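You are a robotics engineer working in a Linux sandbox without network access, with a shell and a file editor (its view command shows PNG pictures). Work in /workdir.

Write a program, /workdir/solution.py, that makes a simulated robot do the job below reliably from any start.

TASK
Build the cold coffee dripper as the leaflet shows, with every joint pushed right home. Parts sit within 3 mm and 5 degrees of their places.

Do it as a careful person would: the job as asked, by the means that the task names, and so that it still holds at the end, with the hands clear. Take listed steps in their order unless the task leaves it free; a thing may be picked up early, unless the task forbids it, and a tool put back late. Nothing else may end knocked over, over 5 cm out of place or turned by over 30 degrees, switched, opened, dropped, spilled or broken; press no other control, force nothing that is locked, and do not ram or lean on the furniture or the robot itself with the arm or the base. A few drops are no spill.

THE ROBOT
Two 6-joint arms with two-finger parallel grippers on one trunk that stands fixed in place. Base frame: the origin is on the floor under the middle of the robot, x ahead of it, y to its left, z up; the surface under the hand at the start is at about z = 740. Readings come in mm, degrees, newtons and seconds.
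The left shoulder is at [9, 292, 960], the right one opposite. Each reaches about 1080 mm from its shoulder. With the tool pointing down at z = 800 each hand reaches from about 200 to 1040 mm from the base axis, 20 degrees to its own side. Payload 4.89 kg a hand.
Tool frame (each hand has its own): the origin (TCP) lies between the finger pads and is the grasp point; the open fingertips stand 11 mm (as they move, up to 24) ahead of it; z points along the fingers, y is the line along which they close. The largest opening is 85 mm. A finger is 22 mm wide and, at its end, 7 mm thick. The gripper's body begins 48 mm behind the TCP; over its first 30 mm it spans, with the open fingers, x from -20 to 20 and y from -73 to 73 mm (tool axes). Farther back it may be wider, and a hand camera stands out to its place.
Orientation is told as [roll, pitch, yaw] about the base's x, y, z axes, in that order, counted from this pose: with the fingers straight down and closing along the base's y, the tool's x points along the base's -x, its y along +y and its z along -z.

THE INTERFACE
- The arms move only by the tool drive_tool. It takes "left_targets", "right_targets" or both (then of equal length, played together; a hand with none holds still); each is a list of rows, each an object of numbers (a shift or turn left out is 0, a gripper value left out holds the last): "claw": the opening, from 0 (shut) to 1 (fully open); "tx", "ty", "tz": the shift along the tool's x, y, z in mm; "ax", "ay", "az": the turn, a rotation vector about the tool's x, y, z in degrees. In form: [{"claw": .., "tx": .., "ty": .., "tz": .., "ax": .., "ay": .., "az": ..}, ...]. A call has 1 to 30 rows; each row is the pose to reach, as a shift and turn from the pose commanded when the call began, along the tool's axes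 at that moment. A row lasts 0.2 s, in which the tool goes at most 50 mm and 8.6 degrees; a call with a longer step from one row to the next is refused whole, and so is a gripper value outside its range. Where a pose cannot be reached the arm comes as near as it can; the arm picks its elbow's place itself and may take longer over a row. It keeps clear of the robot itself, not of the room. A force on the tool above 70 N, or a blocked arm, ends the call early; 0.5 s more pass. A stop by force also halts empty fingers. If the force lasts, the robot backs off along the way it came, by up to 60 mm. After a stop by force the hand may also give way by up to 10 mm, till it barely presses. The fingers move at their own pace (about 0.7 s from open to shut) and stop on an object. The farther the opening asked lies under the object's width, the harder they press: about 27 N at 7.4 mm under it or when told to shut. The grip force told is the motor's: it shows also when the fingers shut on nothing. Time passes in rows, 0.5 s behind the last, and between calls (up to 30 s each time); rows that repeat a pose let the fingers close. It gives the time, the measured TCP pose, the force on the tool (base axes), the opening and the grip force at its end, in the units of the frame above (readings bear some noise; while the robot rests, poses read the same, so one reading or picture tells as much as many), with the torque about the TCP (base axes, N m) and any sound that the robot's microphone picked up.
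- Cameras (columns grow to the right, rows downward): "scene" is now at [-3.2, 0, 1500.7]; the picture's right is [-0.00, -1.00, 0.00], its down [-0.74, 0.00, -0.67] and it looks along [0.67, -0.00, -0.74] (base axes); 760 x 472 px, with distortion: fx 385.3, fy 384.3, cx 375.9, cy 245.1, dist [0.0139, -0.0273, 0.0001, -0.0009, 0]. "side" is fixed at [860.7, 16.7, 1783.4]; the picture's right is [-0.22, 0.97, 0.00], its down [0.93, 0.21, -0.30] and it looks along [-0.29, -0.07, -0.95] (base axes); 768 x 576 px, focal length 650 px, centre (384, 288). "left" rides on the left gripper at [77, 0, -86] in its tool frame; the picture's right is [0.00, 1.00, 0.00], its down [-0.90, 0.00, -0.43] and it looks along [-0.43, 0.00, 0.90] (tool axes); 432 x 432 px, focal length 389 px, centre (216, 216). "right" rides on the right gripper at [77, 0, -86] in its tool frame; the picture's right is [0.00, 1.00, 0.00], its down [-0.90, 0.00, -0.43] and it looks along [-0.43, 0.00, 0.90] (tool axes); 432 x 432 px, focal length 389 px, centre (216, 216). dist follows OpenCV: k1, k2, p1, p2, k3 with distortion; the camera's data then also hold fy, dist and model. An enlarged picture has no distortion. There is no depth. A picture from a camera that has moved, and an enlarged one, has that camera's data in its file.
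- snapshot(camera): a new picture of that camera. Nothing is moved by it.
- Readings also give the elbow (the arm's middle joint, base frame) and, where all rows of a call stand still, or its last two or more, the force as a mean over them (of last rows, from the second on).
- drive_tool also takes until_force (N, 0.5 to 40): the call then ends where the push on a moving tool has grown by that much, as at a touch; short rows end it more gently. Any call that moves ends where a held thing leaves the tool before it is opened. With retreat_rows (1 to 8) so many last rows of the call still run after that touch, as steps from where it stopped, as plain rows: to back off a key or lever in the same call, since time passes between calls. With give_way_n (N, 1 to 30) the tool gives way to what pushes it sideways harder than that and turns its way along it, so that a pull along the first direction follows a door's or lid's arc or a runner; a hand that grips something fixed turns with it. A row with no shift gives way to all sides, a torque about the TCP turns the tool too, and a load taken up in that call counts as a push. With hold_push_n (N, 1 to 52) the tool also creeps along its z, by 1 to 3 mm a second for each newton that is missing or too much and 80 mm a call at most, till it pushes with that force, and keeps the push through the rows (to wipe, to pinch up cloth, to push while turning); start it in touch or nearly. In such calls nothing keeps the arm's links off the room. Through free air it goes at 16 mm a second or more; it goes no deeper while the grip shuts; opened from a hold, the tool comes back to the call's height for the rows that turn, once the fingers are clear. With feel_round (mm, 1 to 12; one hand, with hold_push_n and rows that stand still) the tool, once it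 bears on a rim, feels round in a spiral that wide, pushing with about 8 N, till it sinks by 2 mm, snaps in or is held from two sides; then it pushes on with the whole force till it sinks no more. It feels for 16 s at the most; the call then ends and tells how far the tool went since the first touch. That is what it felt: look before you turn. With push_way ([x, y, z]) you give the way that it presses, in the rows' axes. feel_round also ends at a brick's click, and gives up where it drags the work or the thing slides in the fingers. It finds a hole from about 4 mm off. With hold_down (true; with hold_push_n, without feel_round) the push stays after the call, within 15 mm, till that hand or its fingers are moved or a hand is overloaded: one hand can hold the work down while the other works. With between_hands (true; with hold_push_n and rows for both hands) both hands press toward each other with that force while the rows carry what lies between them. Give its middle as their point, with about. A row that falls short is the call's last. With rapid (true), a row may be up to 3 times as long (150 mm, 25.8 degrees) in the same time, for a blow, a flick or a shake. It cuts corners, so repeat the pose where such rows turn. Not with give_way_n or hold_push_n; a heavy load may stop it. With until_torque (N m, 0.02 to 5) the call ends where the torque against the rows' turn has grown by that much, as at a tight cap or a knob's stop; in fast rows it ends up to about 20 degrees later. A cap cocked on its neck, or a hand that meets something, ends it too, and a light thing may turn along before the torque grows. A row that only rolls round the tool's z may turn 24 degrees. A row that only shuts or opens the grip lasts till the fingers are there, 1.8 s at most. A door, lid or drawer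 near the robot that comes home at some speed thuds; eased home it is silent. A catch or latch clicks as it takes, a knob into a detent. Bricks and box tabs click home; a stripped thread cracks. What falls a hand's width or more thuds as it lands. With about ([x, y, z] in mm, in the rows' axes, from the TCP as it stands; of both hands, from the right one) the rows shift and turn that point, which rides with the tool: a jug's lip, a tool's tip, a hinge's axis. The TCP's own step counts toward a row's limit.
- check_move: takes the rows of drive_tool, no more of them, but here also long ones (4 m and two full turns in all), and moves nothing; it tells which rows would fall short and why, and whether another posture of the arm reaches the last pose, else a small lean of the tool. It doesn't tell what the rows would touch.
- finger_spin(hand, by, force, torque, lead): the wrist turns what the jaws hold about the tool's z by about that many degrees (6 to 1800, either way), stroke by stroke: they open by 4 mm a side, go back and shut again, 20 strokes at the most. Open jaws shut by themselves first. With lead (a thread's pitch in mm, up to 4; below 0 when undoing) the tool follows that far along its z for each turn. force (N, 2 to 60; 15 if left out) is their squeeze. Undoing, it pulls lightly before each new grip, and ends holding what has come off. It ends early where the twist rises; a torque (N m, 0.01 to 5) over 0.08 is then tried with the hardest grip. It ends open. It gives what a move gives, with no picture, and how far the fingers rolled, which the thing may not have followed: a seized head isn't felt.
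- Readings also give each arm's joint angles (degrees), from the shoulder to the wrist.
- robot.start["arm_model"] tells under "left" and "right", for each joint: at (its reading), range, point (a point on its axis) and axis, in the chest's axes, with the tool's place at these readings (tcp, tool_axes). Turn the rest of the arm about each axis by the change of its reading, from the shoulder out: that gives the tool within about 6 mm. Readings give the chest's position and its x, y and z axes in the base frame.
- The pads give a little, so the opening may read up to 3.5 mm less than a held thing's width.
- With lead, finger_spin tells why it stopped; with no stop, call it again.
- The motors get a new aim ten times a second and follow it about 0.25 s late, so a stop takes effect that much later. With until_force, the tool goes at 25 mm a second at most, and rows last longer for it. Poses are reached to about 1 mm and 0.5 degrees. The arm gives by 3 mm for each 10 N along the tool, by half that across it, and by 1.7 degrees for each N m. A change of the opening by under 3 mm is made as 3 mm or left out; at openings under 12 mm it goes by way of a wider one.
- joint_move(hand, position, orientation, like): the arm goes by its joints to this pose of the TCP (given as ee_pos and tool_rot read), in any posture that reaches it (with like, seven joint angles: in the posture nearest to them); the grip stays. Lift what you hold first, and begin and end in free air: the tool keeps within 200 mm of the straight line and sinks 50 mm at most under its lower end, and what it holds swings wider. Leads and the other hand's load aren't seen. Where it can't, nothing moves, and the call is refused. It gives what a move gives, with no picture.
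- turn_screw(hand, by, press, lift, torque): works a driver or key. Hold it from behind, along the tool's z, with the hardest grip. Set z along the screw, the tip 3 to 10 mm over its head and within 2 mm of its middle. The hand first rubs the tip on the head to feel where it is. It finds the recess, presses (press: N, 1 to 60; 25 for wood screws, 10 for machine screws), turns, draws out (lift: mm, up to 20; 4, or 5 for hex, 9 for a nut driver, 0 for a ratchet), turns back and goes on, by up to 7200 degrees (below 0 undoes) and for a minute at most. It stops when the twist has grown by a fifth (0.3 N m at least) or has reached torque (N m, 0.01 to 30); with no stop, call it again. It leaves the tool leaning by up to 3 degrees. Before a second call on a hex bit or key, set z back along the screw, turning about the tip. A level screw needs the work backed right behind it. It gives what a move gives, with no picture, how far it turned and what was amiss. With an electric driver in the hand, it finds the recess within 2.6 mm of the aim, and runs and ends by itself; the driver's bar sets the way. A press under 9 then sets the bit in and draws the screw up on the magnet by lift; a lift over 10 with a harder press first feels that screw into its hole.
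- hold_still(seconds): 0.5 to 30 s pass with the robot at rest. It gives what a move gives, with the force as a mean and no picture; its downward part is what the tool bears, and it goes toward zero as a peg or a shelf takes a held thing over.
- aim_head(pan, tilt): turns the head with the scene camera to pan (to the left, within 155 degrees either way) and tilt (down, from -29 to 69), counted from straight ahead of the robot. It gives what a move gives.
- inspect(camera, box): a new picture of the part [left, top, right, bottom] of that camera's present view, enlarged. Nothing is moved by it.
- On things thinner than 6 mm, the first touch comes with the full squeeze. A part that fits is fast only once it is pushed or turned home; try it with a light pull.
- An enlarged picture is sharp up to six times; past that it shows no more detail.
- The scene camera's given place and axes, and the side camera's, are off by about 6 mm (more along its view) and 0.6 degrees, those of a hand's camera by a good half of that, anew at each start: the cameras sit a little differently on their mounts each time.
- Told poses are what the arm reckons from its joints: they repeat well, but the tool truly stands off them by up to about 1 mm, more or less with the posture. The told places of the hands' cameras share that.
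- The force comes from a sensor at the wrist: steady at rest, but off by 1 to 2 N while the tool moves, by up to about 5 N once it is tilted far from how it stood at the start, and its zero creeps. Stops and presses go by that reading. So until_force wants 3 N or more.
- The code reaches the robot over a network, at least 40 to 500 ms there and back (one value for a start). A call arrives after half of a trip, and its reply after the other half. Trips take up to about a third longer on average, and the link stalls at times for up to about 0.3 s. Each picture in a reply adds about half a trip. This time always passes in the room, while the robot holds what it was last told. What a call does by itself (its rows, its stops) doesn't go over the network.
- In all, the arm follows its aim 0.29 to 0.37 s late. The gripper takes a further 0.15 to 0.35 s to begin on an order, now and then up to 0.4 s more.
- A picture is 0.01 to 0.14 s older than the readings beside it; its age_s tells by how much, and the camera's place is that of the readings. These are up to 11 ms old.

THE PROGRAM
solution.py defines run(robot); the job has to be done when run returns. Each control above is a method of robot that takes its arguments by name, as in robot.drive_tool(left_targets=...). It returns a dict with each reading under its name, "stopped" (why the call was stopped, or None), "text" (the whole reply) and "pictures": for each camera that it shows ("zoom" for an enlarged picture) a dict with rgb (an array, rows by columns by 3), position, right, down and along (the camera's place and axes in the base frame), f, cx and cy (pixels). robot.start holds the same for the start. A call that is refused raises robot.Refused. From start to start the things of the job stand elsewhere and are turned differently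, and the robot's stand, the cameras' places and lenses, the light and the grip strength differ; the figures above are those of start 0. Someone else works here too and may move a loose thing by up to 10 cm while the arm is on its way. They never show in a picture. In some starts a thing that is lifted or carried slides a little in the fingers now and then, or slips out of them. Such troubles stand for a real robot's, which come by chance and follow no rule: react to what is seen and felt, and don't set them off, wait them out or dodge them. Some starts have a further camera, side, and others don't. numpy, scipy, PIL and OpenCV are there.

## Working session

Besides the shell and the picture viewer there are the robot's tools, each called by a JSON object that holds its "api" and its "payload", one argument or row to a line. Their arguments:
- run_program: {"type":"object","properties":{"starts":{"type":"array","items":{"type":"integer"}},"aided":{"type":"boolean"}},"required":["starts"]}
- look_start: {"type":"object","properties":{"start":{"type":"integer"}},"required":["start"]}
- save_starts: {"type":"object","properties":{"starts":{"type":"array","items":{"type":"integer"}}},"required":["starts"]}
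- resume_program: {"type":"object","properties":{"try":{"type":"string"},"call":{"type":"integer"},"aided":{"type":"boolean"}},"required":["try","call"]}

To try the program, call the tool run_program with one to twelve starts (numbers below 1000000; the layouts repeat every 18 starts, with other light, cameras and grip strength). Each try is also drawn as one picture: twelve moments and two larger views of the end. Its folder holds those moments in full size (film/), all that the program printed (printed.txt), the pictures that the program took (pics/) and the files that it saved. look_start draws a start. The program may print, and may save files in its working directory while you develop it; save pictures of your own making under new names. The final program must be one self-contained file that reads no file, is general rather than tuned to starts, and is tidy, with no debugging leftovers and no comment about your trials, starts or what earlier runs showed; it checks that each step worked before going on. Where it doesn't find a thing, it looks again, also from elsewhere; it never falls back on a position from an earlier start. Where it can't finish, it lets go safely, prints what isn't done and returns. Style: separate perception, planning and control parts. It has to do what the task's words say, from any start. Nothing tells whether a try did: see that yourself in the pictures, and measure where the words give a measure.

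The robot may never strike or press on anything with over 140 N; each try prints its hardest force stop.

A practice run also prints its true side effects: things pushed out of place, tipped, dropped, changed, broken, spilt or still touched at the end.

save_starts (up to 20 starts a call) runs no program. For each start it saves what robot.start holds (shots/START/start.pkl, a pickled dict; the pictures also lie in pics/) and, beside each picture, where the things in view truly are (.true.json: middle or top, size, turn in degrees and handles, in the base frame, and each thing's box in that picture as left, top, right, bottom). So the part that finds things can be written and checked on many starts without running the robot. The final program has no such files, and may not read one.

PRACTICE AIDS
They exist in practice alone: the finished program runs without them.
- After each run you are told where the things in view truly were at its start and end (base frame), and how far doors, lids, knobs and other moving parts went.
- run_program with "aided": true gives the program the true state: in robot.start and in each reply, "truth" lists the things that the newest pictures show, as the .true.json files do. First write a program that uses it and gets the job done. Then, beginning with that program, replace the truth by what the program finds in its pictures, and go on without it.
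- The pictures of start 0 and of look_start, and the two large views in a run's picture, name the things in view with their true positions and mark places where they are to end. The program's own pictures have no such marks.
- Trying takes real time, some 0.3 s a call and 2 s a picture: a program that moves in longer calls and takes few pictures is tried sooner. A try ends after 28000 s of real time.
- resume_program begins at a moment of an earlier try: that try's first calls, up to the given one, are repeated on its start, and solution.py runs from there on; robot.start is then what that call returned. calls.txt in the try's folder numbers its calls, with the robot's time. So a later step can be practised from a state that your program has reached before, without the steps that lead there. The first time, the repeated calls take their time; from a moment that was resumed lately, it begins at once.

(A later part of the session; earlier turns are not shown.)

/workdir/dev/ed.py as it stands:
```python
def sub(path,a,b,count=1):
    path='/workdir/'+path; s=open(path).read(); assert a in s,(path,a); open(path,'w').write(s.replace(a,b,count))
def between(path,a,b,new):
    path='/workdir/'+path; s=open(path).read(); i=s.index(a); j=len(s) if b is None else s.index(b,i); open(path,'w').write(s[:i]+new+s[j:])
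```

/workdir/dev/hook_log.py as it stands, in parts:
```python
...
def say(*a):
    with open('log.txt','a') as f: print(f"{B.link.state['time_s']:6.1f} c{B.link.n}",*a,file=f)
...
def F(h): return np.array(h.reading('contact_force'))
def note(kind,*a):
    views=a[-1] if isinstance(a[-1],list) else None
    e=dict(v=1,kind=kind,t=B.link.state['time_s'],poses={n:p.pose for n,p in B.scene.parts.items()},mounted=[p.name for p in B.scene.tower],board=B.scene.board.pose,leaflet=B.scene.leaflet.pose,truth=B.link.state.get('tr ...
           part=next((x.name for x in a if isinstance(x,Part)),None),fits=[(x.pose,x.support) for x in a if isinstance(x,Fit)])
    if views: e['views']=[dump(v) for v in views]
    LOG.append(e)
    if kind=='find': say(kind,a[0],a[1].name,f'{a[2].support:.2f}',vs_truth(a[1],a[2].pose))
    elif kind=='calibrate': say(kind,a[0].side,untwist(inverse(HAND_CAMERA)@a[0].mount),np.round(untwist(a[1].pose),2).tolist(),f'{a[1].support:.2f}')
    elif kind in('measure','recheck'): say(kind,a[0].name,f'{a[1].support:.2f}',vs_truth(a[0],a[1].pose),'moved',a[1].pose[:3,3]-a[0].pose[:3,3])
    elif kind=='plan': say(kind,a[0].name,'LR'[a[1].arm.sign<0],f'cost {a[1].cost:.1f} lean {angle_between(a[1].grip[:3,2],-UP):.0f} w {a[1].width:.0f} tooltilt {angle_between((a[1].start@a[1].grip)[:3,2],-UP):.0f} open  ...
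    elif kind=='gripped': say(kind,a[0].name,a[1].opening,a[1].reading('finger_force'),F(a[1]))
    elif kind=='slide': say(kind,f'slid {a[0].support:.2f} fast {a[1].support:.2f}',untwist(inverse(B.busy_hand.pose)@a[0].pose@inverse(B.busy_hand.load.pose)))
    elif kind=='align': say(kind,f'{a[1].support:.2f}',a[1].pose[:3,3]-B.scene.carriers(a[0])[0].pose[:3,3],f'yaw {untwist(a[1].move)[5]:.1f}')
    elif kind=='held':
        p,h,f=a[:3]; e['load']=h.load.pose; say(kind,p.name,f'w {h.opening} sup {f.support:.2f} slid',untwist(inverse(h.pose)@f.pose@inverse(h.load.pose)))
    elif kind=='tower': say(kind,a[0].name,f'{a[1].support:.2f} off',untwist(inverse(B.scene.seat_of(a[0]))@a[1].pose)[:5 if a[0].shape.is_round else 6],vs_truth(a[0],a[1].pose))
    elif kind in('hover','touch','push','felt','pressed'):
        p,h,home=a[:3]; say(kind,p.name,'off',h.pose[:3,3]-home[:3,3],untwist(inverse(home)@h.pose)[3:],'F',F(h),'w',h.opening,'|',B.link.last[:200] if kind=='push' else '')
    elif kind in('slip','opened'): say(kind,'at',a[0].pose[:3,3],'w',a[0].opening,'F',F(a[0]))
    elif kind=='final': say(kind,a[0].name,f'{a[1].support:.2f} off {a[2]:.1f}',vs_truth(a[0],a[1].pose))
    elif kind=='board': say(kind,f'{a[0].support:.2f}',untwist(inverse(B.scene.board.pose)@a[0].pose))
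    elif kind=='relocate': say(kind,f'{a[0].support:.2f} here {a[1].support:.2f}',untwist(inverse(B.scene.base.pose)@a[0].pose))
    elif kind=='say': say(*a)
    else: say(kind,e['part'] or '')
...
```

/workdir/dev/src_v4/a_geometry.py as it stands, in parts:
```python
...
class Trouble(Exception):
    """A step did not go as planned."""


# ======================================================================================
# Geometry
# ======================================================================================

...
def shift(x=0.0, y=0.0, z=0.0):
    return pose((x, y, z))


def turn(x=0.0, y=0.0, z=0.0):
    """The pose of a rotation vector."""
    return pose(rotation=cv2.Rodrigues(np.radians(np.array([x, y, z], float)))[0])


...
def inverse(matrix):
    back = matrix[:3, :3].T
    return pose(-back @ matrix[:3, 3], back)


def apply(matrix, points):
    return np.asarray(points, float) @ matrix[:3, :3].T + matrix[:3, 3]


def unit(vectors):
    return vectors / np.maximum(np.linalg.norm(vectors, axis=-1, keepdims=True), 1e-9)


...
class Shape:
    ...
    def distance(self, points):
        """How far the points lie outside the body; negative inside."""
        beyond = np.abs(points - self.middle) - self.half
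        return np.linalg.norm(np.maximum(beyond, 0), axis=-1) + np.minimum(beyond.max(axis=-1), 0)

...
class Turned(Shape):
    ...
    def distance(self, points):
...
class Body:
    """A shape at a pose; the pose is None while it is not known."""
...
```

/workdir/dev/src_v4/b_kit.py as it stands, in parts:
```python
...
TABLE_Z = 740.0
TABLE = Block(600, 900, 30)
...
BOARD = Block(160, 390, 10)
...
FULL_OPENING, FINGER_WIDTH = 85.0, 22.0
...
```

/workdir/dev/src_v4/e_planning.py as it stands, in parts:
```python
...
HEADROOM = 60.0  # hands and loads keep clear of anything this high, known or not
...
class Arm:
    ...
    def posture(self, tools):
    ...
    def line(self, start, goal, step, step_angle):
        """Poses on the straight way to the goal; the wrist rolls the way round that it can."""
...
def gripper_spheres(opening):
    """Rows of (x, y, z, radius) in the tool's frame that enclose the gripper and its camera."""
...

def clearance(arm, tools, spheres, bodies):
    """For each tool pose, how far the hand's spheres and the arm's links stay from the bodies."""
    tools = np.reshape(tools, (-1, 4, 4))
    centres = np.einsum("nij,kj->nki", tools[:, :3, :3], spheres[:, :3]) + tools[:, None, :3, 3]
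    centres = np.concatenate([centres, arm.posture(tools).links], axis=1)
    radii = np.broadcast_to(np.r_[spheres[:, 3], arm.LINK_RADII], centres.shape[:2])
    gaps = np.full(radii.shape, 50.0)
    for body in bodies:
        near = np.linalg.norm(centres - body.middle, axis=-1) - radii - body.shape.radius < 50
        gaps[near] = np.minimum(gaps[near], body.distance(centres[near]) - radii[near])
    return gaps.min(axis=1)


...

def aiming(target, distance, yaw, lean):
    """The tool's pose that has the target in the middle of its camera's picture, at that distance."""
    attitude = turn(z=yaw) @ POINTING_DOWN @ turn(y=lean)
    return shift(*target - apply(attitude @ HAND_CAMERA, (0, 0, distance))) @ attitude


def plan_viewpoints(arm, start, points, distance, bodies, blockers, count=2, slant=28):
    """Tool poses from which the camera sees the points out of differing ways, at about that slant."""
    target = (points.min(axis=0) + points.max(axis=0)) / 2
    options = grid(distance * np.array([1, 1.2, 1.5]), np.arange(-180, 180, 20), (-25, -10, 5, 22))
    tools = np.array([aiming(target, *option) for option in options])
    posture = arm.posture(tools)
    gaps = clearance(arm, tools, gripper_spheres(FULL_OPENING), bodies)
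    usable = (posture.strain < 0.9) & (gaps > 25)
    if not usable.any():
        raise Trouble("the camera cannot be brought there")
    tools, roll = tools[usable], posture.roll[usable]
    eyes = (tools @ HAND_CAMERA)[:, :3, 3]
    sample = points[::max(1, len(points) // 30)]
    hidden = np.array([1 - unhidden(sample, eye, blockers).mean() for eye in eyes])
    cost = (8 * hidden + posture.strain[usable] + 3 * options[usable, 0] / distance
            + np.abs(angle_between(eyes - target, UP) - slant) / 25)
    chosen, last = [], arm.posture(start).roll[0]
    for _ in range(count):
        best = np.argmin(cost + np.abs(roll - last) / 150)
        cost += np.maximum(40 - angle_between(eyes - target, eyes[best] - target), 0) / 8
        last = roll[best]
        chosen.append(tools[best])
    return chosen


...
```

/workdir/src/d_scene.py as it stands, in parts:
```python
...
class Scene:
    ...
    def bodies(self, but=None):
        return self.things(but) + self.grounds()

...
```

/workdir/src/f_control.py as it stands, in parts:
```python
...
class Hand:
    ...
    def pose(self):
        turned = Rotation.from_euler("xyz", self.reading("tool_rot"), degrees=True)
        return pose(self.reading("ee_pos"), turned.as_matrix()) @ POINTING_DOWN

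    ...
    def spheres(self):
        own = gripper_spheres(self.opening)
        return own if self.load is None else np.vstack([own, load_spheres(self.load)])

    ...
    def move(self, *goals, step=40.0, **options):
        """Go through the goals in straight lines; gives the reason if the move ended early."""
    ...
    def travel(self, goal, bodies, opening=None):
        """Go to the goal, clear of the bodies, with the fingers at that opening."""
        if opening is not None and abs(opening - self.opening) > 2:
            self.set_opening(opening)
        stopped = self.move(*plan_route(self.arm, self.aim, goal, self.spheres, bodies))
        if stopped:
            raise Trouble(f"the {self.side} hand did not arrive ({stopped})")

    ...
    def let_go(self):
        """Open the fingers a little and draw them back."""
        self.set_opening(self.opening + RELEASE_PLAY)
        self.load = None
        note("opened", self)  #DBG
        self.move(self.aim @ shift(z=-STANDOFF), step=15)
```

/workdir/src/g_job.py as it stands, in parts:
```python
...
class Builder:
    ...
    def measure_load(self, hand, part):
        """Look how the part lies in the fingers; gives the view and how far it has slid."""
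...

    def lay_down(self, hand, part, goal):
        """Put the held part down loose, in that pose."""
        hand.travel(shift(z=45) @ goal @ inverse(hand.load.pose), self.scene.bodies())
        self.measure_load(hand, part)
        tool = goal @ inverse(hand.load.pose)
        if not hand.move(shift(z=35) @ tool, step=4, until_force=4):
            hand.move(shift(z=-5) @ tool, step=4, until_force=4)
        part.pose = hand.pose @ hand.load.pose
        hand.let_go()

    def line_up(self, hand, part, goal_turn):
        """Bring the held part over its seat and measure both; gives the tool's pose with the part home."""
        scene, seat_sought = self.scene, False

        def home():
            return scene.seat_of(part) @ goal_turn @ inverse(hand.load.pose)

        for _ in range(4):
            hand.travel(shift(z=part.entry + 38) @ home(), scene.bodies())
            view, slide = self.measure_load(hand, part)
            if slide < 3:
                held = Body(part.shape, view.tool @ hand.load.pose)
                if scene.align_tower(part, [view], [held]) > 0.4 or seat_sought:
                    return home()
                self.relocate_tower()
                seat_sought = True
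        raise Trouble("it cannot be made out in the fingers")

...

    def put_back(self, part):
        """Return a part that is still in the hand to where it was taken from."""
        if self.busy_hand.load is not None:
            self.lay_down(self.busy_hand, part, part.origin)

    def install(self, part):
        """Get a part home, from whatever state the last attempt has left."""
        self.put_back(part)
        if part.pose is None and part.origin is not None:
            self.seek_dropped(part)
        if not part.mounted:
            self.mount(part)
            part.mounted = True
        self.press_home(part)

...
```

{"api": "run_program", "payload": {
  "starts": [109,110,111,112,113,114,115,116,117],
  "aided": false
}}

```text
start 109: the program ran to its end; ended at 978 s after 496 calls; force stops 0; side effects: none; picture: runs/023_start109/film.png
truly, at the start (base frame, mm): dripper base middle [543.0, 97.0, 761.0], turned -89.0 degrees; coffee beaker middle [441.0, 155.0, 786.0], turned 18.0 degrees; tall upright middle [511.0, 346.0, 807.0], turned -89.0 degrees; tall upright middle [510.0, 416.0, 807.0], turned -89.0 degrees; wide plank middle [637.0, 283.0, 756.0], turned 146.0 degrees; short upright middle [516.0, -154.0, 801.0], turned -89.0 degrees; short upright middle [516.0, -224.0, 801.0], turned -89.0 degrees; narrow plank middle [640.0, -55.0, 756.0], turned 179.0 degrees; filter cup middle [693.0, 439.0, 775.0], turned 154.0 degrees; drip spreader middle [636.0, -224.0, 762.0], turned -108.0 degrees; drip tank middle [707.0, -147.0, 792.0], turned -96.0 degrees; drip tank lid middle [408.0, -113.0, 762.0], turned -82.0 degrees; coffee dripper parts board middle [573.0, 97.0, 756.0], turned -89.0 degrees;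 coffee dripper leaflet middle [892.0, 166.0, 873.0], turned -94.0 degrees
truly, at the end (base frame, mm): dripper base middle [544.0, 97.0, 761.0], turned -89.0 degrees; coffee beaker middle [544.0, 97.0, 802.0], turned 21.0 degrees; tall upright middle [545.0, 35.0, 816.0], turned -89.0 degrees; tall upright middle [543.0, 159.0, 816.0], turned -89.0 degrees; wide plank middle [544.0, 97.0, 866.0], turned 91.0 degrees; short upright middle [544.0, 139.0, 910.0], turned -89.0 degrees; short upright middle [545.0, 55.0, 910.0], turned -89.0 degrees; narrow plank middle [545.0, 97.0, 954.0], turned -89.0 degrees; filter cup middle [544.0, 97.0, 883.0], turned 37.0 degrees; drip spreader middle [544.0, 97.0, 921.0], turned -80.0 degrees; drip tank middle [545.0, 97.0, 983.0], turned -70.0 degrees; drip tank lid middle [545.0, 97.0, 1032.0], turned -127.0 degrees
The dripper is built.

start 110: the program ran to its end; ended at 1070 s after 494 calls; force stops 0; side effects: none; picture: runs/023_start110/film.png
truly, at the start (base frame, mm): dripper base middle [543.0, -60.0, 761.0], turned -89.0 degrees; coffee beaker middle [394.0, 142.0, 783.0], turned 124.0 degrees; tall upright middle [508.0, 190.0, 807.0], turned -89.0 degrees; tall upright middle [506.0, 260.0, 807.0], turned -89.0 degrees; wide plank middle [717.0, 70.0, 756.0], turned 99.0 degrees; short upright middle [518.0, -310.0, 801.0], turned -89.0 degrees; short upright middle [520.0, -380.0, 801.0], turned -89.0 degrees; narrow plank middle [692.0, -125.0, 756.0], turned -75.0 degrees; filter cup middle [527.0, 327.0, 782.0], turned -115.0 degrees; drip spreader middle [724.0, -306.0, 762.0], turned 88.0 degrees; drip tank middle [604.0, -268.0, 792.0], turned 145.0 degrees; drip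 tank lid middle [405.0, -225.0, 760.0], turned -16.0 degrees; coffee dripper parts board middle [573.0, -59.0, 756.0], turned -89.0 degrees; coffee dripper leaflet middle [903.0, -6.0, 873.0], turned -81.0 degrees
truly, at the end (base frame, mm): dripper base middle [544.0, -60.0, 761.0], turned -89.0 degrees; coffee beaker middle [544.0, -60.0, 802.0], turned 126.0 degrees; tall upright middle [546.0, -122.0, 816.0], turned -89.0 degrees; tall upright middle [543.0, 2.0, 816.0], turned -89.0 degrees; wide plank middle [544.0, -60.0, 866.0], turned 91.0 degrees; short upright middle [544.0, -18.0, 910.0], turned -89.0 degrees; short upright middle [546.0, -101.0, 910.0], turned -89.0 degrees; narrow plank middle [545.0, -59.0, 954.0], turned -89.0 degrees; filter cup middle [545.0, -60.0, 883.0], turned -160.0 degrees; drip spreader middle [545.0, -60.0, 921.0], turned 111.0 degrees; drip tank middle [545.0, -59.0, 983.0], turned 160.0 degrees; drip tank lid middle [545.0, -59.0, 1032.0], turned -1.0 degrees
The dripper is built.

start 111: the program ran to its end; ended at 1031 s after 455 calls; force stops 0; side effects: cd narrow is still touched; picture: runs/023_start111/film.png
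truly, at the start (base frame, mm): dripper base middle [649.0, -3.0, 761.0], turned -94.0 degrees; coffee beaker middle [626.0, 193.0, 786.0], turned -16.0 degrees; tall upright middle [635.0, 248.0, 807.0], turned -94.0 degrees; tall upright middle [639.0, 318.0, 807.0], turned -94.0 degrees; wide plank middle [783.0, 143.0, 756.0], turned -74.0 degrees; short upright middle [604.0, -251.0, 801.0], turned -94.0 degrees; short upright middle [600.0, -321.0, 801.0], turned -94.0 degrees; narrow plank middle [786.0, -72.0, 756.0], turned 146.0 degrees; filter cup middle [546.0, 279.0, 782.0], turned 29.0 degrees; drip spreader middle [815.0, -235.0, 762.0], turned 127.0 degrees; drip tank middle [811.0, -320.0, 792.0], turned 2.0 degrees; drip tank lid middle [503.0, -124.0, 761.0], turned -144.0 degrees; coffee dripper parts board middle [679.0, -5.0, 756.0], turned -94.0 degrees
truly, at the end (base frame, mm): dripper base middle [650.0, -4.0, 761.0], turned -94.0 degrees; coffee beaker middle [650.0, -4.0, 802.0], turned -26.0 degrees; tall upright middle [645.0, -65.0, 816.0], turned -94.0 degrees; tall upright middle [654.0, 59.0, 816.0], turned -94.0 degrees; wide plank middle [649.0, -2.0, 866.0], turned -94.0 degrees; short upright middle [651.0, 40.0, 910.0], turned -93.0 degrees; short upright middle [646.0, -44.0, 910.0], turned -94.0 degrees; narrow plank middle [729.0, -56.0, 806.0], turned 140.0 degrees; filter cup middle [649.0, -2.0, 884.0], turned 9.0 degrees; drip spreader middle [649.0, -2.0, 921.0], turned 150.0 degrees; drip tank middle [812.0, -320.0, 792.0], turned 2.0 degrees; drip tank lid middle [503.0, -124.0, 761.0], turned -145.0 degrees; coffee dripper parts board middle [680.0, -5.0, 756.0], turned -94.0 degrees; coffee dripper leaflet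 middle [982.0, 29.0, 873.0], turned -91.0 degrees
Trouble with the narrow plank: it slipped out of the fingers.
Trouble with the narrow plank: it cannot be made out in the fingers.
Trouble with the narrow plank: there is no clear way for the hand.
Trouble with the narrow plank: there is no clear way for the hand.
Trouble with the narrow plank: there is no clear way for the hand.
Trouble with the narrow plank: there is no clear way for the hand.
Trouble with the narrow plank: there is no clear way for the hand.
Trouble with the narrow plank: there is no clear way for the hand.
Trouble with the narrow plank: there is no clear way for the hand.
Trouble with the narrow plank: there is no clear way for the hand.
Stopped: gave up on the narrow plank. Not done: narrow plank, tank, lid.
The right hand could not be cleared: there is no clear way for the hand.

start 112: the program ran to its end; ended at 1111 s after 519 calls; force stops 0; side effects: none; picture: runs/023_start112/film.png
truly, at the start (base frame, mm): dripper base middle [541.0, 49.0, 761.0], turned -88.0 degrees; coffee beaker middle [432.0, 44.0, 786.0], turned 4.0 degrees; tall upright middle [502.0, 298.0, 807.0], turned -88.0 degrees; tall upright middle [499.0, 368.0, 807.0], turned -88.0 degrees; wide plank middle [475.0, 230.0, 756.0], turned 168.0 degrees; short upright middle [519.0, -202.0, 801.0], turned -88.0 degrees; short upright middle [522.0, -272.0, 801.0], turned -88.0 degrees; narrow plank middle [690.0, -38.0, 756.0], turned 167.0 degrees; filter cup middle [741.0, 311.0, 769.0], turned 87.0 degrees; drip spreader middle [446.0, -251.0, 762.0], turned -46.0 degrees; drip tank middle [557.0, -152.0, 778.0], turned 73.0 degrees; drip tank lid middle [674.0, -294.0, 763.0],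 turned -1.0 degrees; coffee dripper parts board middle [571.0, 50.0, 756.0], turned -88.0 degrees; coffee dripper leaflet middle [909.0, 35.0, 873.0], turned -91.0 degrees
truly, at the end (base frame, mm): dripper base middle [541.0, 49.0, 761.0], turned -88.0 degrees; coffee beaker middle [542.0, 50.0, 802.0], turned 8.0 degrees; tall upright middle [544.0, -12.0, 816.0], turned -88.0 degrees; tall upright middle [539.0, 111.0, 816.0], turned -88.0 degrees; wide plank middle [542.0, 50.0, 866.0], turned 92.0 degrees; short upright middle [540.0, 92.0, 910.0], turned -88.0 degrees; short upright middle [543.0, 8.0, 910.0], turned -88.0 degrees; narrow plank middle [542.0, 50.0, 954.0], turned 92.0 degrees; filter cup middle [542.0, 50.0, 883.0], turned 100.0 degrees; drip spreader middle [542.0, 50.0, 921.0], turned -19.0 degrees; drip tank middle [542.0, 50.0, 983.0], turned -24.0 degrees; drip tank lid middle [542.0, 50.0, 1032.0], turned 33.0 degrees
The dripper is built.

start 113: the program ran to its end; ended at 1211 s after 506 calls; force stops 0; side effects: none; picture: runs/023_start113/film.png
truly, at the start (base frame, mm): dripper base middle [696.0, 85.0, 761.0], turned -93.0 degrees; coffee beaker middle [572.0, 49.0, 786.0], turned 168.0 degrees; tall upright middle [680.0, 336.0, 807.0], turned -93.0 degrees; tall upright middle [684.0, 406.0, 807.0], turned -93.0 degrees; wide plank middle [860.0, 242.0, 756.0], turned 75.0 degrees; short upright middle [652.0, -163.0, 801.0], turned -93.0 degrees; short upright middle [648.0, -233.0, 801.0], turned -93.0 degrees; narrow plank middle [828.0, -12.0, 756.0], turned 140.0 degrees; filter cup middle [754.0, 393.0, 782.0], turned -102.0 degrees; drip spreader middle [732.0, -232.0, 762.0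], turned 60.0 degrees; drip tank middle [840.0, -160.0, 792.0], turned 146.0 degrees; drip tank lid middle [863.0, 102.0, 763.0], turned 151.0 degrees; coffee dripper parts board middle [726.0, 83.0, 756.0], turned -93.0 degrees
truly, at the end (base frame, mm): dripper base middle [697.0, 85.0, 761.0], turned -93.0 degrees; coffee beaker middle [697.0, 84.0, 802.0], turned 175.0 degrees; tall upright middle [694.0, 23.0, 816.0], turned -93.0 degrees; tall upright middle [701.0, 146.0, 816.0], turned -93.0 degrees; wide plank middle [697.0, 84.0, 866.0], turned 87.0 degrees; short upright middle [700.0, 126.0, 910.0], turned -93.0 degrees; short upright middle [695.0, 42.0, 910.0], turned -93.0 degrees; narrow plank middle [698.0, 84.0, 954.0], turned 87.0 degrees; filter cup middle [698.0, 84.0, 883.0], turned -127.0 degrees; drip spreader middle [698.0, 84.0, 921.0], turned 88.0 degrees; drip tank middle [698.0, 84.0, 983.0], turned 168.0 degrees; drip tank lid middle [698.0, 84.0, 1032.0], turned 140.0 degrees
The dripper is built.

start 114: the program ran to its end; ended at 1092 s after 529 calls; force stops 0; side effects: none; picture: runs/023_start114/film.png
truly, at the start (base frame, mm): dripper base middle [485.0, -97.0, 761.0], turned -87.0 degrees; coffee beaker middle [396.0, 58.0, 786.0], turned -81.0 degrees; tall upright middle [443.0, 151.0, 807.0], turned -87.0 degrees; tall upright middle [440.0, 221.0, 807.0], turned -87.0 degrees; wide plank middle [620.0, 27.0, 756.0], turned -92.0 degrees; short upright middle [466.0, -348.0, 801.0], turned -87.0 degrees; short upright middle [469.0, -418.0, 801.0], turned -87.0 degrees; narrow plank middle [474.0, -251.0, 756.0], turned 178.0 degrees; filter cup middle [521.0, 182.0, 782.0], turned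 -12.0 degrees; drip spreader middle [682.0, -431.0, 762.0], turned 146.0 degrees; drip tank middle [401.0, -348.0, 792.0], turned -88.0 degrees; drip tank lid middle [367.0, -105.0, 763.0], turned -2.0 degrees; coffee dripper parts board middle [515.0, -96.0, 756.0], turned -87.0 degrees; coffee dripper leaflet middle [844.0, -19.0, 873.0], turned -100.0 degrees
truly, at the end (base frame, mm): dripper base middle [485.0, -97.0, 761.0], turned -87.0 degrees; coffee beaker middle [486.0, -97.0, 802.0], turned -88.0 degrees; tall upright middle [488.0, -159.0, 816.0], turned -88.0 degrees; tall upright middle [483.0, -35.0, 816.0], turned -87.0 degrees; wide plank middle [486.0, -97.0, 866.0], turned -87.0 degrees; short upright middle [484.0, -55.0, 910.0], turned -88.0 degrees; short upright middle [488.0, -139.0, 910.0], turned -88.0 degrees; narrow plank middle [486.0, -97.0, 954.0], turned -88.0 degrees; filter cup middle [486.0, -97.0, 883.0], turned -31.0 degrees; drip spreader middle [486.0, -97.0, 921.0], turned -179.0 degrees; drip tank middle [486.0, -97.0, 983.0], turned -107.0 degrees; drip tank lid middle [486.0, -97.0, 1032.0], turned -3.0 degrees
The dripper is built.

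start 115: the program ran to its end; ended at 993 s after 500 calls; force stops 0; side effects: none; picture: runs/023_start115/film.png
truly, at the start (base frame, mm): dripper base middle [585.0, -43.0, 761.0], turned -90.0 degrees; coffee beaker middle [584.0, 136.0, 786.0], turned -139.0 degrees; tall upright middle [554.0, 207.0, 807.0], turned -90.0 degrees; tall upright middle [553.0, 277.0, 807.0], turned -90.0 degrees; wide plank middle [718.0, 8.0, 756.0], turned -109.0 degrees; short upright middle [557.0, -293.0, 801.0], turned -90.0 degrees; short upright middle [558.0, -363.0, 801.0], turned -90.0 degrees; narrow plank middle [736.0, -165.0, 756.0], turned -21.0 degrees; filter cup middle [536.0, 416.0, 765.0], turned -177.0 degrees; drip spreader middle [743.0, -378.0, 762.0], turned 104.0 degrees; drip tank middle [743.0, -296.0, 792.0], turned 1.0 degrees; drip tank lid middle [558.0, -216.0, 763.0], turned -48.0 degrees; coffee dripper parts board middle [615.0, -43.0, 756.0], turned -90.0 degrees
truly, at the end (base frame, mm): dripper base middle [586.0, -43.0, 761.0], turned -90.0 degrees; coffee beaker middle [587.0, -43.0, 802.0], turned -161.0 degrees; tall upright middle [587.0, -105.0, 816.0], turned -90.0 degrees; tall upright middle [586.0, 19.0, 816.0], turned -89.0 degrees; wide plank middle [587.0, -42.0, 866.0], turned -90.0 degrees; short upright middle [586.0, 0.0, 910.0], turned -90.0 degrees; short upright middle [587.0, -84.0, 910.0], turned -90.0 degrees; narrow plank middle [587.0, -42.0, 954.0], turned -90.0 degrees; filter cup middle [587.0, -42.0, 883.0], turned 146.0 degrees; drip spreader middle [587.0, -42.0, 921.0], turned 139.0 degrees; drip tank middle [587.0, -42.0, 983.0], turned 31.0 degrees; drip tank lid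 middle [587.0, -42.0, 1032.0], turned -28.0 degrees
The dripper is built.

start 116: the program ran to its end; ended at 1079 s after 491 calls; force stops 0; side effects: none; picture: runs/023_start116/film.png
truly, at the start (base frame, mm): dripper base middle [597.0, 71.0, 761.0], turned -92.0 degrees; coffee beaker middle [578.0, 260.0, 786.0], turned 148.0 degrees; tall upright middle [575.0, 321.0, 807.0], turned -92.0 degrees; tall upright middle [576.0, 392.0, 807.0], turned -91.0 degrees; wide plank middle [725.0, 167.0, 756.0], turned -92.0 degrees; short upright middle [560.0, -178.0, 801.0], turned -92.0 degrees; short upright middle [558.0, -248.0, 801.0], turned -92.0 degrees; narrow plank middle [728.0, -61.0, 756.0], turned 24.0 degrees; filter cup middle [638.0, 364.0, 779.0], turned -138.0 degrees; drip spreader middle [467.0, -163.0, 762.0], turned -115.0 degrees; drip tank middle [739.0, -247.0, 792.0], turned 33.0 degrees; drip tank lid middle [459.0, 78.0, 761.0], turned 166.0 degrees; coffee dripper parts board middle [627.0, 70.0, 756.0], turned -92.0 degrees
truly, at the end (base frame, mm): dripper base middle [598.0, 70.0, 761.0], turned -92.0 degrees; coffee beaker middle [599.0, 70.0, 802.0], turned 123.0 degrees; tall upright middle [597.0, 8.0, 816.0], turned -92.0 degrees; tall upright middle [600.0, 132.0, 816.0], turned -92.0 degrees; wide plank middle [599.0, 70.0, 866.0], turned -92.0 degrees; short upright middle [600.0, 112.0, 910.0], turned -91.0 degrees; short upright middle [598.0, 29.0, 910.0], turned -91.0 degrees; narrow plank middle [599.0, 71.0, 954.0], turned 89.0 degrees; filter cup middle [599.0, 70.0, 883.0], turned 149.0 degrees; drip spreader middle [599.0, 70.0, 921.0], turned -100.0 degrees; drip tank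 middle [599.0, 71.0, 983.0], turned 68.0 degrees; drip tank lid middle [599.0, 71.0, 1032.0], turned -178.0 degrees
The dripper is built.

start 117: the program ran to its end; ended at 1241 s after 588 calls; force stops 0; side effects: none; picture: runs/023_start117/film.png
truly, at the start (base frame, mm): dripper base middle [640.0, 64.0, 761.0], turned -88.0 degrees; coffee beaker middle [543.0, 246.0, 786.0], turned 79.0 degrees; tall upright middle [601.0, 313.0, 807.0], turned -88.0 degrees; tall upright middle [599.0, 383.0, 807.0], turned -88.0 degrees; wide plank middle [761.0, 169.0, 756.0], turned -88.0 degrees; short upright middle [618.0, -186.0, 801.0], turned -88.0 degrees; short upright middle [620.0, -256.0, 801.0], turned -88.0 degrees; narrow plank middle [506.0, -75.0, 754.0], turned -87.0 degrees; filter cup middle [708.0, 389.0, 782.0], turned 163.0 degrees; drip spreader middle [796.0, -174.0, 762.0], turned 59.0 degrees; drip tank middle [653.0, -123.0, 778.0], turned -113.0 degrees; drip tank lid middle [789.0, 2.0, 763.0], turned -109.0 degrees; coffee dripper parts board middle [669.0, 65.0, 756.0], turned -88.0 degrees
truly, at the end (base frame, mm): dripper base middle [640.0, 64.0, 761.0], turned -88.0 degrees; coffee beaker middle [641.0, 64.0, 802.0], turned 63.0 degrees; tall upright middle [643.0, 3.0, 816.0], turned -88.0 degrees; tall upright middle [638.0, 127.0, 816.0], turned -88.0 degrees; wide plank middle [641.0, 65.0, 866.0], turned -88.0 degrees; short upright middle [639.0, 107.0, 910.0], turned -88.0 degrees; short upright middle [642.0, 23.0, 910.0], turned -88.0 degrees; narrow plank middle [641.0, 65.0, 954.0], turned -88.0 degrees; filter cup middle [641.0, 65.0, 883.0], turned 137.0 degrees; drip spreader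 middle [641.0, 65.0, 921.0], turned 86.0 degrees; drip tank middle [641.0, 65.0, 983.0], turned 171.0 degrees; drip tank lid middle [641.0, 65.0, 1032.0], turned -105.0 degrees
Trouble with the right tall upright: it slipped out of the fingers.
Trouble with the right tall upright: it slipped out of the fingers.
The dripper is built.
```

```bash
cd /workdir && awk '/measure narrow plank/{f=1} f' runs/023_start111/log.txt | cut -c1-190 | head -60; python3 dev/sum.py 023 150 | awk '/^==/{p=($2!="023_start111")} p'; cat dev/show.py
```

```text
 824.4 c376 measure narrow plank 0.96 at [786.5 -71.8 754.9] tilt 0.1 moved [ 0.6  0.  -1. ]
 824.4 c376 plan narrow plank R cost 3.9 lean 0 w 58 tooltilt 0 open 85
 835.0 c379 recheck narrow plank 0.96 at [786.8 -71.9 755. ] tilt 0.1 moved [ 0.3 -0.2 -0.2]
 840.1 c382 recheck narrow plank 0.96 at [786.6 -72.1 755. ] tilt 0.1 moved [-0.3 -0.2 -0.1]
 842.7 c383 gripped narrow plank 57.9 26.6 [-0.2  1.2  0.9]
 847.7 c385 SOUND ['heard: thud']
 850.0 c386 slip at [ 742.9  -50.1 1030.6] w 0.0 F [-0.4  0.7 -0.2]
 850.0 c386 PRINT Trouble with the narrow plank: it slipped out of the fingers.
 900.7 c410 survey 
 900.7 c410 find check narrow plank 0.12 at [785.3 -70.1 755.1] tilt 0.4
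 900.7 c410 find check tank 0.72 at [ 811.4 -319.8  791.9] tilt 0.3
 900.7 c410 find check lid 0.79 at [ 502.5 -123.9  760.3] tilt 21.4
 909.2 c414 measure narrow plank 0.55 at [759.5 -81.6 831.4] tilt 65.8 moved [-29.5 -14.4  79.9]
 909.2 c414 find usual_attitudes narrow plank 0.52 at [739.5 -63.6 769.2] tilt 13.0
 909.2 c414 find all_attitudes narrow plank 0.88 at [729.9 -54.9 770.3] tilt 13.4
 945.5 c418 measure narrow plank 0.97 at [730.3 -54.6 770.1] tilt 13.2 moved [ 0.4  0.3 -0.2]
 945.5 c418 plan narrow plank R cost 3.9 lean 0 w 58 tooltilt 13 open 85
 950.4 c420 recheck narrow plank 0.91 at [730.4 -54.4 770. ] tilt 13.2 moved [ 0.   0.2 -0.1]
 955.5 c423 recheck narrow plank 0.95 at [730.1 -54.2 770. ] tilt 13.3 moved [-0.3  0.2 -0.2]
 958.2 c424 gripped narrow plank 57.9 26.8 [0.3 1.4 0.3]
 965.2 c427 slide slid 0.30 fast 0.15 [ 21.1  -0.2  16.9  -0.  -25.6   0. ]
 965.2 c427 held narrow plank w 57.9 sup 0.30 slid [ 21.1  -0.2  16.9  -0.  -25.6   0. ]
 967.6 c429 slide slid 0.30 fast 0.16 [20.3 -0.  13.   0.   3.7  0. ]
 967.6 c429 held narrow plank w 57.9 sup 0.30 slid [20.3 -0.  13.   0.   3.7  0. ]
 969.9 c431 slide slid 0.31 fast 0.18 [ 21.2  -0.3  16.4   0.  -25.3  -0.1]
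 969.9 c431 held narrow plank w 57.9 sup 0.31 slid [ 21.2  -0.3  16.4   0.  -25.3  -0.1]
 972.3 c433 slide slid 0.33 fast 0.16 [ 21.2  -0.1  15.6   0.  -24.1  -0. ]
 972.3 c433 held narrow plank w 57.9 sup 0.33 slid [ 21.2  -0.1  15.6   0.  -24.1  -0. ]
 972.3 c433 PRINT Trouble with the narrow plank: it cannot be made out in the fingers.
 977.8 c435 slide slid 0.44 fast 0.11 [-12.8  -0.3  -8.1   0.   31.    0.2]
 977.8 c435 held narrow plank w 57.9 sup 0.44 slid [-12.8  -0.3  -8.1   0.   31.    0.2]
 984.5 c438 opened at [736.1 -59.7 794.1] w 72.0 F [-0.8  2.1 -0.2]
 994.9 c444 measure narrow plank 0.94 at [728.6 -56.5 770. ] tilt 13.6 moved [ -1.6  -1.9 -23.3]
1016.1 c448 measure narrow plank 0.98 at [728.6 -56.6 770.1] tilt 13.4 moved [ 0.  -0.1 -0.1]
1016.1 c448 plan narrow plank R cost 3.9 lean 0 w 58 tooltilt 13 open 85
1021.0 c450 recheck narrow plank 0.89 at [728.7 -56.4 770.2] tilt 13.4 moved [ 0.1  0.2 -0.1]
1026.2 c453 recheck narrow plank 0.95 at [728.7 -56.5 770.2] tilt 13.4 moved [-0.  -0.1 -0.1]
1028.9 c454 gripped narrow plank 57.9 26.0 [-0.3  1.7 -0.1]
1031.0 c455 PRINT Trouble with the narrow plank: there is no clear way for the hand.
1031.0 c455 PRINT Trouble with the narrow plank: there is no clear way for the hand.
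1031.0 c455 PRINT Trouble with the narrow plank: there is no clear way for the hand.
1031.0 c455 PRINT Trouble with the narrow plank: there is no clear way for the hand.
1031.0 c455 PRINT Trouble with the narrow plank: there is no clear way for the hand.
1031.0 c455 PRINT Trouble with the narrow plank: there is no clear way for the hand.
1031.0 c455 PRINT Trouble with the narrow plank: there is no clear way for the hand.
1031.0 c455 PRINT Trouble with the narrow plank: there is no clear way for the hand.
1031.0 c455 PRINT Stopped: gave up on the narrow plank. Not done: narrow plank, tank, lid.
1031.0 c455 PRINT The right hand could not be cleared: there is no clear way for the hand.
1031.0 c455 END cpu 200.429420535
== 023_start109  977.6 c496 END cpu 111.740269
 449.0 c224 plan filter cup L cost 7.3 lean 30 w 51 tooltilt 61 open 78
 472.2 c235 held filter cup w 50.4 sup 0.79 slid [-2.2  0.1  2.   0.1 -0.  -0.1]
== 023_start110 1070.3 c494 END cpu 143.736682
 115.4 c60 find usual_attitudes beaker 0.42 at [389.7 142.4 794.7] tilt 6.1
 610.7 c276 push spreader off [-0.1  0.5 -2.3] [-0.4 -0.5 -0.1] F [-0.7  1.3 20.7] w 13.9 | 
== 023_start112 1110.8 c519 END cpu 136.792137
 358.4 c160 push left tall upright off [ 0.6 -0.3  8.3] [-0.2  0.1  0. ] F [-1.4  0.4 12.9] w 56.0 | 
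 496.2 c230 plan filter cup L cost 8.0 lean 90 w 51 tooltilt 7 open 78
 546.3 c249 plan filter cup L cost 7.4 lean 30 w 51 tooltilt 62 open 78
 661.6 c301 push spreader off [ 0.4  0.4 -2.4] [-0.4 -0.7  0.1] F [-2.1 -0.4 24.2] w 13.9 | 
 798.6 c370 held right short upright w 44.1 sup 0.85 slid [ 0.1 -0.2  2.5 -0.1  0.1  0. ]
 946.0 c443 plan tank R cost 7.9 lean 45 w 58 tooltilt 47 open 85
 969.5 c453 held tank w 57.7 sup 0.64 slid [-0.1 -0.3  0.1 -0.  -0.1 -0. ]
== 023_start113 1210.9 c506 END cpu 143.148977
 128.2 c60 find usual_attitudes beaker 0.58 at [571.2  49.2 786. ] tilt 179.6
 128.2 c60 find all_attitudes filter cup 0.61 at [753.2 393.1 782.3] tilt 0.8
 128.2 c60 find all_attitudes beaker 0.58 at [571.2  49.2 786. ] tilt 179.6
== 023_start114 1091.7 c529 END cpu 112.998754
 370.3 c167 push left tall upright off [ 0.1 -0.4 10.9] [ 0.2 -0.1  0.1] F [-4.2  3.  19.7] w 55.9 | 
 798.4 c386 plan narrow plank R cost 6.1 lean 0 w 58 tooltilt 0 open 70
 928.1 c452 plan tank R cost 7.8 lean 30 w 58 tooltilt 61 open 85
== 023_start115  993.4 c500 END cpu 100.691587
 458.0 c228 plan filter cup L cost 7.0 lean 30 w 51 tooltilt 61 open 78
 565.6 c278 held spreader w 13.6 sup 0.79 slid [-0.3 -0.   3.3  0.  -1.1  0. ]
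== 023_start116 1079.1 c491 END cpu 134.324532
 114.7 c60 find usual_attitudes filter cup 0.40 at [605.4 383.3 779.6] tilt 3.0
 491.8 c221 plan filter cup L cost 5.7 lean 30 w 51 tooltilt 37 open 78
== 023_start117 1240.9 c588 END cpu 129.722857
 250.4 c110 SOUND ['heard: thud']
 252.6 c111 slip at [621.  165.5 980.2] w 0.0 F [-0.4  0.4  0.4]
 252.6 c111 PRINT Trouble with the right tall upright: it slipped out of the fingers.
 284.4 c132 survey 
 284.4 c132 find check right tall upright 0.15 at [602.9 313.5 806.7] tilt 3.6
 297.7 c137 measure right tall upright 0.43 at [629.  266.  810.1] tilt 30.5 moved [  9.8 -69.2  10.6]
 297.7 c137 find usual_attitudes right tall upright 0.61 at [608.5 192.3 769.4] tilt 79.5
 328.7 c145 plan right tall upright L cost 14.0 lean 60 w 56 tooltilt 16 open 83
 347.3 c155 slip at [610.6 176.2 968.5] w 0.0 F [-0.3 -0.1 -0.6]
 347.3 c155 PRINT Trouble with the right tall upright: it slipped out of the fingers.
 381.1 c177 survey 
 381.1 c177 find check right tall upright 0.16 at [608.9 191.6 768.1] tilt 76.9
 408.0 c190 plan right tall upright L cost 14.0 lean 60 w 56 tooltilt 14 open 83
 683.1 c324 push filter cup off [ 0.5 -0.5 -3.3] [-0.  -0.2 -0.2] F [-3.5 -1.4 11.9] w 50.8 | 
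1056.3 c507 plan tank R cost 8.0 lean 30 w 58 tooltilt 62 open 85
1185.1 c561 push lid off [ 0.  -0.2 -2.9] [ 0.2  0.3 -0.1] F [-0.8 -1.5 14.1] w 17.6 | 
"""show.py RUN kinds [part] [cols] [size] [from time]"""
exec(open('/workdir/dev/lib.py').read())
a=sys.argv[1:]+[None]*5
L=pickle.load(open(glob.glob(f'/workdir/runs/*{a[0]}')[-1]+'/log.pkl','rb'));ims=[];lab=[]
for e in L:
    if e['kind'] in a[1].split(',') and 'views' in e and (a[2] in(None,'-') or a[2] in (e['part'] or '')) and e['t']>=float(a[5] or 0):
        o=overlay(e) if not os.environ.get('RAW') else [d['pic']['rgb'][...,::-1] for d in e['views']]; ims+=o; lab+=[f"{e['t']:.0f} {e['kind']} {e['part']} {[round(f[1],2) for f in e['fits']]}"]*len(o)
c=int(a[3] or 4);n=c*int(os.environ.get('ROWS',3)); mont(ims[:n],c,int(a[4] or 432),labels=lab[:n])
```

```bash
cd /workdir && ROWS=2 python3 dev/show.py 023_start111 recheck,held narrow 4 360 950; cat dev/mont.py | head -20
```

```text
import sys,cv2,numpy as np
def mont(ims,cols,size=None,out='/workdir/v.png',labels=None):
    ims=[cv2.imread(i) if isinstance(i,str) else i for i in ims]
    if size: ims=[cv2.resize(i,None,fx=size/max(i.shape[:2]),fy=size/max(i.shape[:2]),interpolation=cv2.INTER_AREA if size<max(i.shape[:2]) else cv2.INTER_CUBIC) for i in ims]
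    H=max(i.shape[0] for i in ims);W=max(i.shape[1] for i in ims)
    rows=(len(ims)+cols-1)//cols
    M=np.zeros((rows*H,cols*W,3),np.uint8)
    for k,i in enumerate(ims):
        r,c=divmod(k,cols);M[r*H:r*H+i.shape[0],c*W:c*W+i.shape[1]]=i
        if labels: cv2.putText(M,str(labels[k]),(c*W+4,r*H+16),0,0.5,(0,0,255),1,cv2.LINE_AA)
    cv2.imwrite(out,M)
if __name__=='__main__':
    import os
    mont(sys.argv[3:],int(sys.argv[1]),int(sys.argv[2]) or None,labels=[os.path.basename(a) for a in sys.argv[3:]])
```

View /workdir/v.png

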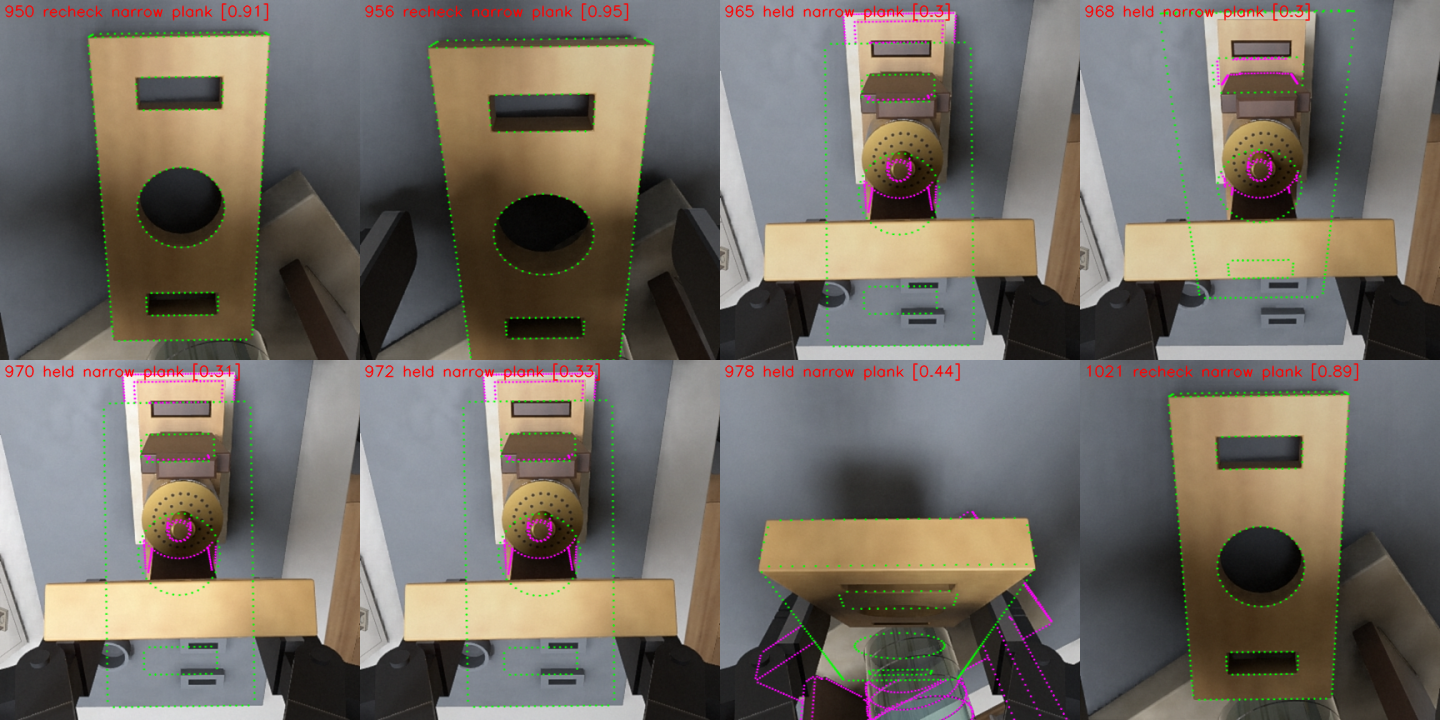

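```bash
cd /workdir && python3 - <<'E'
import sys; sys.path.insert(0,'dev')
from ed import *
sub('src/a_geometry.py','''    """A step did not go as planned."""
''','''    """A step did not go as planned."""


class NoWay(Trouble):
    """No clear route leads to a pose."""
''')
between('src/e_planning.py','def clearance(','def aiming(','''def gaps(arm, tools, spheres, bodies):
    """For each tool pose and body, how far the hand's spheres and the arm's links stay from it."""
    tools = np.reshape(tools, (-1, 4, 4))
    centres = np.einsum("nij,kj->nki", tools[:, :3, :3], spheres[:, :3]) + tools[:, None, :3, 3]
    centres = np.concatenate([centres, arm.posture(tools).links], axis=1)
    radii = np.broadcast_to(np.r_[spheres[:, 3], arm.LINK_RADII], centres.shape[:2])
    least = np.full((len(tools), len(bodies)), 50.0)
    for column, body in zip(least.T, bodies):
        near = np.linalg.norm(centres - body.middle, axis=-1) - radii - body.shape.radius < 50
        np.minimum.at(column, near.nonzero()[0], body.distance(centres[near]) - radii[near])
    return least


def clearance(arm, tools, spheres, bodies):
    """For each tool pose, the least of these gaps."""
    return gaps(arm, tools, spheres, bodies).min(axis=1, initial=50)


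def sidestep(arm, tool, spheres, bodies):
    """The nearest pose, within easy reach of the given one, at which nothing overhangs the hand or its load."""
    here = gaps(arm, tool, spheres, bodies)[0]
    apart = [body for body, gap in zip(bodies, here) if gap > 4]

    def headroom(place):
        return clearance(arm, [shift(z=rise) @ place for rise in range(0, 300, 10)], spheres, apart).min()

    if headroom(tool) < 1:
        for reach, bearing in product((20, 40, 60, 90), range(0, 360, 30)):
            aside = shift(*apply(turn(z=bearing), (reach, 0, 0))) @ tool
            way = arm.line(tool, aside, 5, 6)
            if (gaps(arm, way, spheres, bodies) > np.minimum(here - 1, 6)).all() and headroom(aside) > 10:
                return aside
    return tool


def plan_route(arm, start, goal, spheres, bodies):
    """Poses that lead to the goal: into the open, up, across at the lowest height that is clear, down and in."""
    first, last = (sidestep(arm, tool, spheres, bodies) for tool in (start, goal))
    at_first, at_last = clearance(arm, [first, last], spheres, bodies)
    limit = max(1.0, arm.posture([first, last]).strain.max() + 0.02)
    clutter = Body(TABLE, shift(600, 0, TABLE_Z + BOARD.height + HEADROOM - TABLE.height))

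    def lifted(tool, height, draw_in):
        inward = draw_in * unit((arm.foot - tool[:3, 3]) * (1, 1, 0))
        return shift(*inward[:2], max(height - tool[2, 3], 0)) @ tool

    def is_clear(a, b, margin, more=()):
        poses = np.vstack([[a], arm.line(a, b, 12, 6)])
        return (arm.posture(poses).strain.max() < limit
                and clearance(arm, poses, spheres, [*bodies, *more]).min() >= margin)

    for margin, slack in ((22, 2), (10, 7)):
        for draw_in in (0, 60, 150):
            for height in np.arange(min(start[2, 3], goal[2, 3]), 1300, 25):
                up, over = lifted(first, height, draw_in), lifted(last, height, draw_in)
                if (is_clear(up, over, margin, [clutter]) and is_clear(first, up, min(margin, at_first) - slack)
                        and is_clear(over, last, min(margin, at_last) - slack)):
                    return [first] * (first is not start) + [up, over, last] + [goal] * (last is not goal)
    raise NoWay("there is no clear way for the hand")


''')
sub('src/e_planning.py','''    gaps = clearance(arm, tools, gripper_spheres(FULL_OPENING), bodies)
    usable = (posture.strain < 0.9) & (gaps > 25)
''','''    usable = (posture.strain < 0.9) & (clearance(arm, tools, gripper_spheres(FULL_OPENING), bodies) > 25)
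''')
between('src/g_job.py','    def lay_down(','    def line_up(','''    def lower(self, hand, part, tool):
        """Bring the hand down toward that pose until its load bears on something, and let go."""
        hand.move(shift(z=-5) @ tool, step=4, until_force=4)
        part.pose = hand.pose @ hand.load.pose
        hand.let_go()

    def lay_down(self, hand, part, goal):
        """Put the held part down loose, in that pose."""
        hand.travel(shift(z=45) @ goal @ inverse(hand.load.pose), self.scene.bodies())
        self.measure_load(hand, part)
        tool = goal @ inverse(hand.load.pose)
        blocked = hand.move(shift(z=35) @ tool, step=4, until_force=4)
        self.lower(hand, part, hand.pose if blocked else tool)

''')
between('src/g_job.py','    def put_back(','    def install(','''    def put_back(self, part):
        """Return a part that is still in the hand to where it was taken from, or else set it straight down."""
        hand = self.busy_hand
        if hand.load is not None:
            try:
                self.lay_down(hand, part, part.origin)
            except NoWay:
                lowest = apply(hand.pose @ hand.load.pose, part.shape.hull)[:, 2].min()
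                self.lower(hand, part, shift(z=TABLE_Z - lowest) @ hand.pose)

''')
sub('src/f_control.py','''        stopped = self.move(*plan_route(self.arm, self.aim, goal, self.spheres, bodies))
''','''        route = plan_route(self.arm, self.aim, goal, self.spheres, bodies)
        if len(route) > 3: note("say", "FAKE sidestep", [p[:3, 3].round() for p in [self.aim, *route]])  #DBG
        stopped = self.move(*route)
''')
E
sed -i "s/    elif kind=='say': say(\*a)/    elif kind=='say': say(*a)/" dev/hook_log.py; python3 - <<'E'
import sys; sys.path.insert(0,'/workdir/dev')
from ed import *
sub('dev/hook_log.py',"def note(kind,*a):\n","def note(kind,*a):\n    if kind=='say': return say(*a)\n")
E
echo "023_start111 945.5 1" > dev/resume.txt; python3 dev/build.py log resume
```

```text
(no output)
```

{"api": "resume_program", "payload": {
  "try": "023_start111",
  "call": 418,
  "aided": true
}}

```text
start 111: the program ran to its end; ended at 1062 s after 56 calls; force stops 0; side effects: none; picture: runs/024_start111/film.png
truly, at the start (base frame, mm): dripper base middle [649.0, -3.0, 761.0], turned -94.0 degrees; coffee beaker middle [626.0, 193.0, 786.0], turned -16.0 degrees; tall upright middle [635.0, 248.0, 807.0], turned -94.0 degrees; tall upright middle [639.0, 318.0, 807.0], turned -94.0 degrees; wide plank middle [783.0, 143.0, 756.0], turned -74.0 degrees; short upright middle [604.0, -251.0, 801.0], turned -94.0 degrees; short upright middle [600.0, -321.0, 801.0], turned -94.0 degrees; narrow plank middle [786.0, -72.0, 756.0], turned 146.0 degrees; filter cup middle [546.0, 279.0, 782.0], turned 29.0 degrees; drip spreader middle [815.0, -235.0, 762.0], turned 127.0 degrees; drip tank middle [811.0, -320.0, 792.0], turned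 2.0 degrees; drip tank lid middle [503.0, -124.0, 761.0], turned -144.0 degrees; coffee dripper parts board middle [679.0, -5.0, 756.0], turned -94.0 degrees
truly, at the end (base frame, mm): dripper base middle [650.0, -4.0, 761.0], turned -93.0 degrees; coffee beaker middle [650.0, -4.0, 802.0], turned -26.0 degrees; tall upright middle [647.0, -65.0, 816.0], turned -93.0 degrees; tall upright middle [654.0, 59.0, 816.0], turned -93.0 degrees; wide plank middle [651.0, -3.0, 866.0], turned -93.0 degrees; short upright middle [653.0, 39.0, 910.0], turned -93.0 degrees; short upright middle [648.0, -45.0, 910.0], turned -93.0 degrees; narrow plank middle [651.0, -3.0, 954.0], turned 87.0 degrees; filter cup middle [651.0, -3.0, 883.0], turned 10.0 degrees; drip spreader middle [651.0, -3.0, 921.0], turned 151.0 degrees; drip tank middle [812.0, -320.0, 792.0], turned 2.0 degrees; drip tank lid middle [503.0, -124.0, 761.0], turned -145.0 degrees
[ 0.6 -1.8 -7.8  0.4  0.4 -0.3]
[ 0.6  1.8 -2.2  0.2 -0.2  0.5]
The dripper is built.
```

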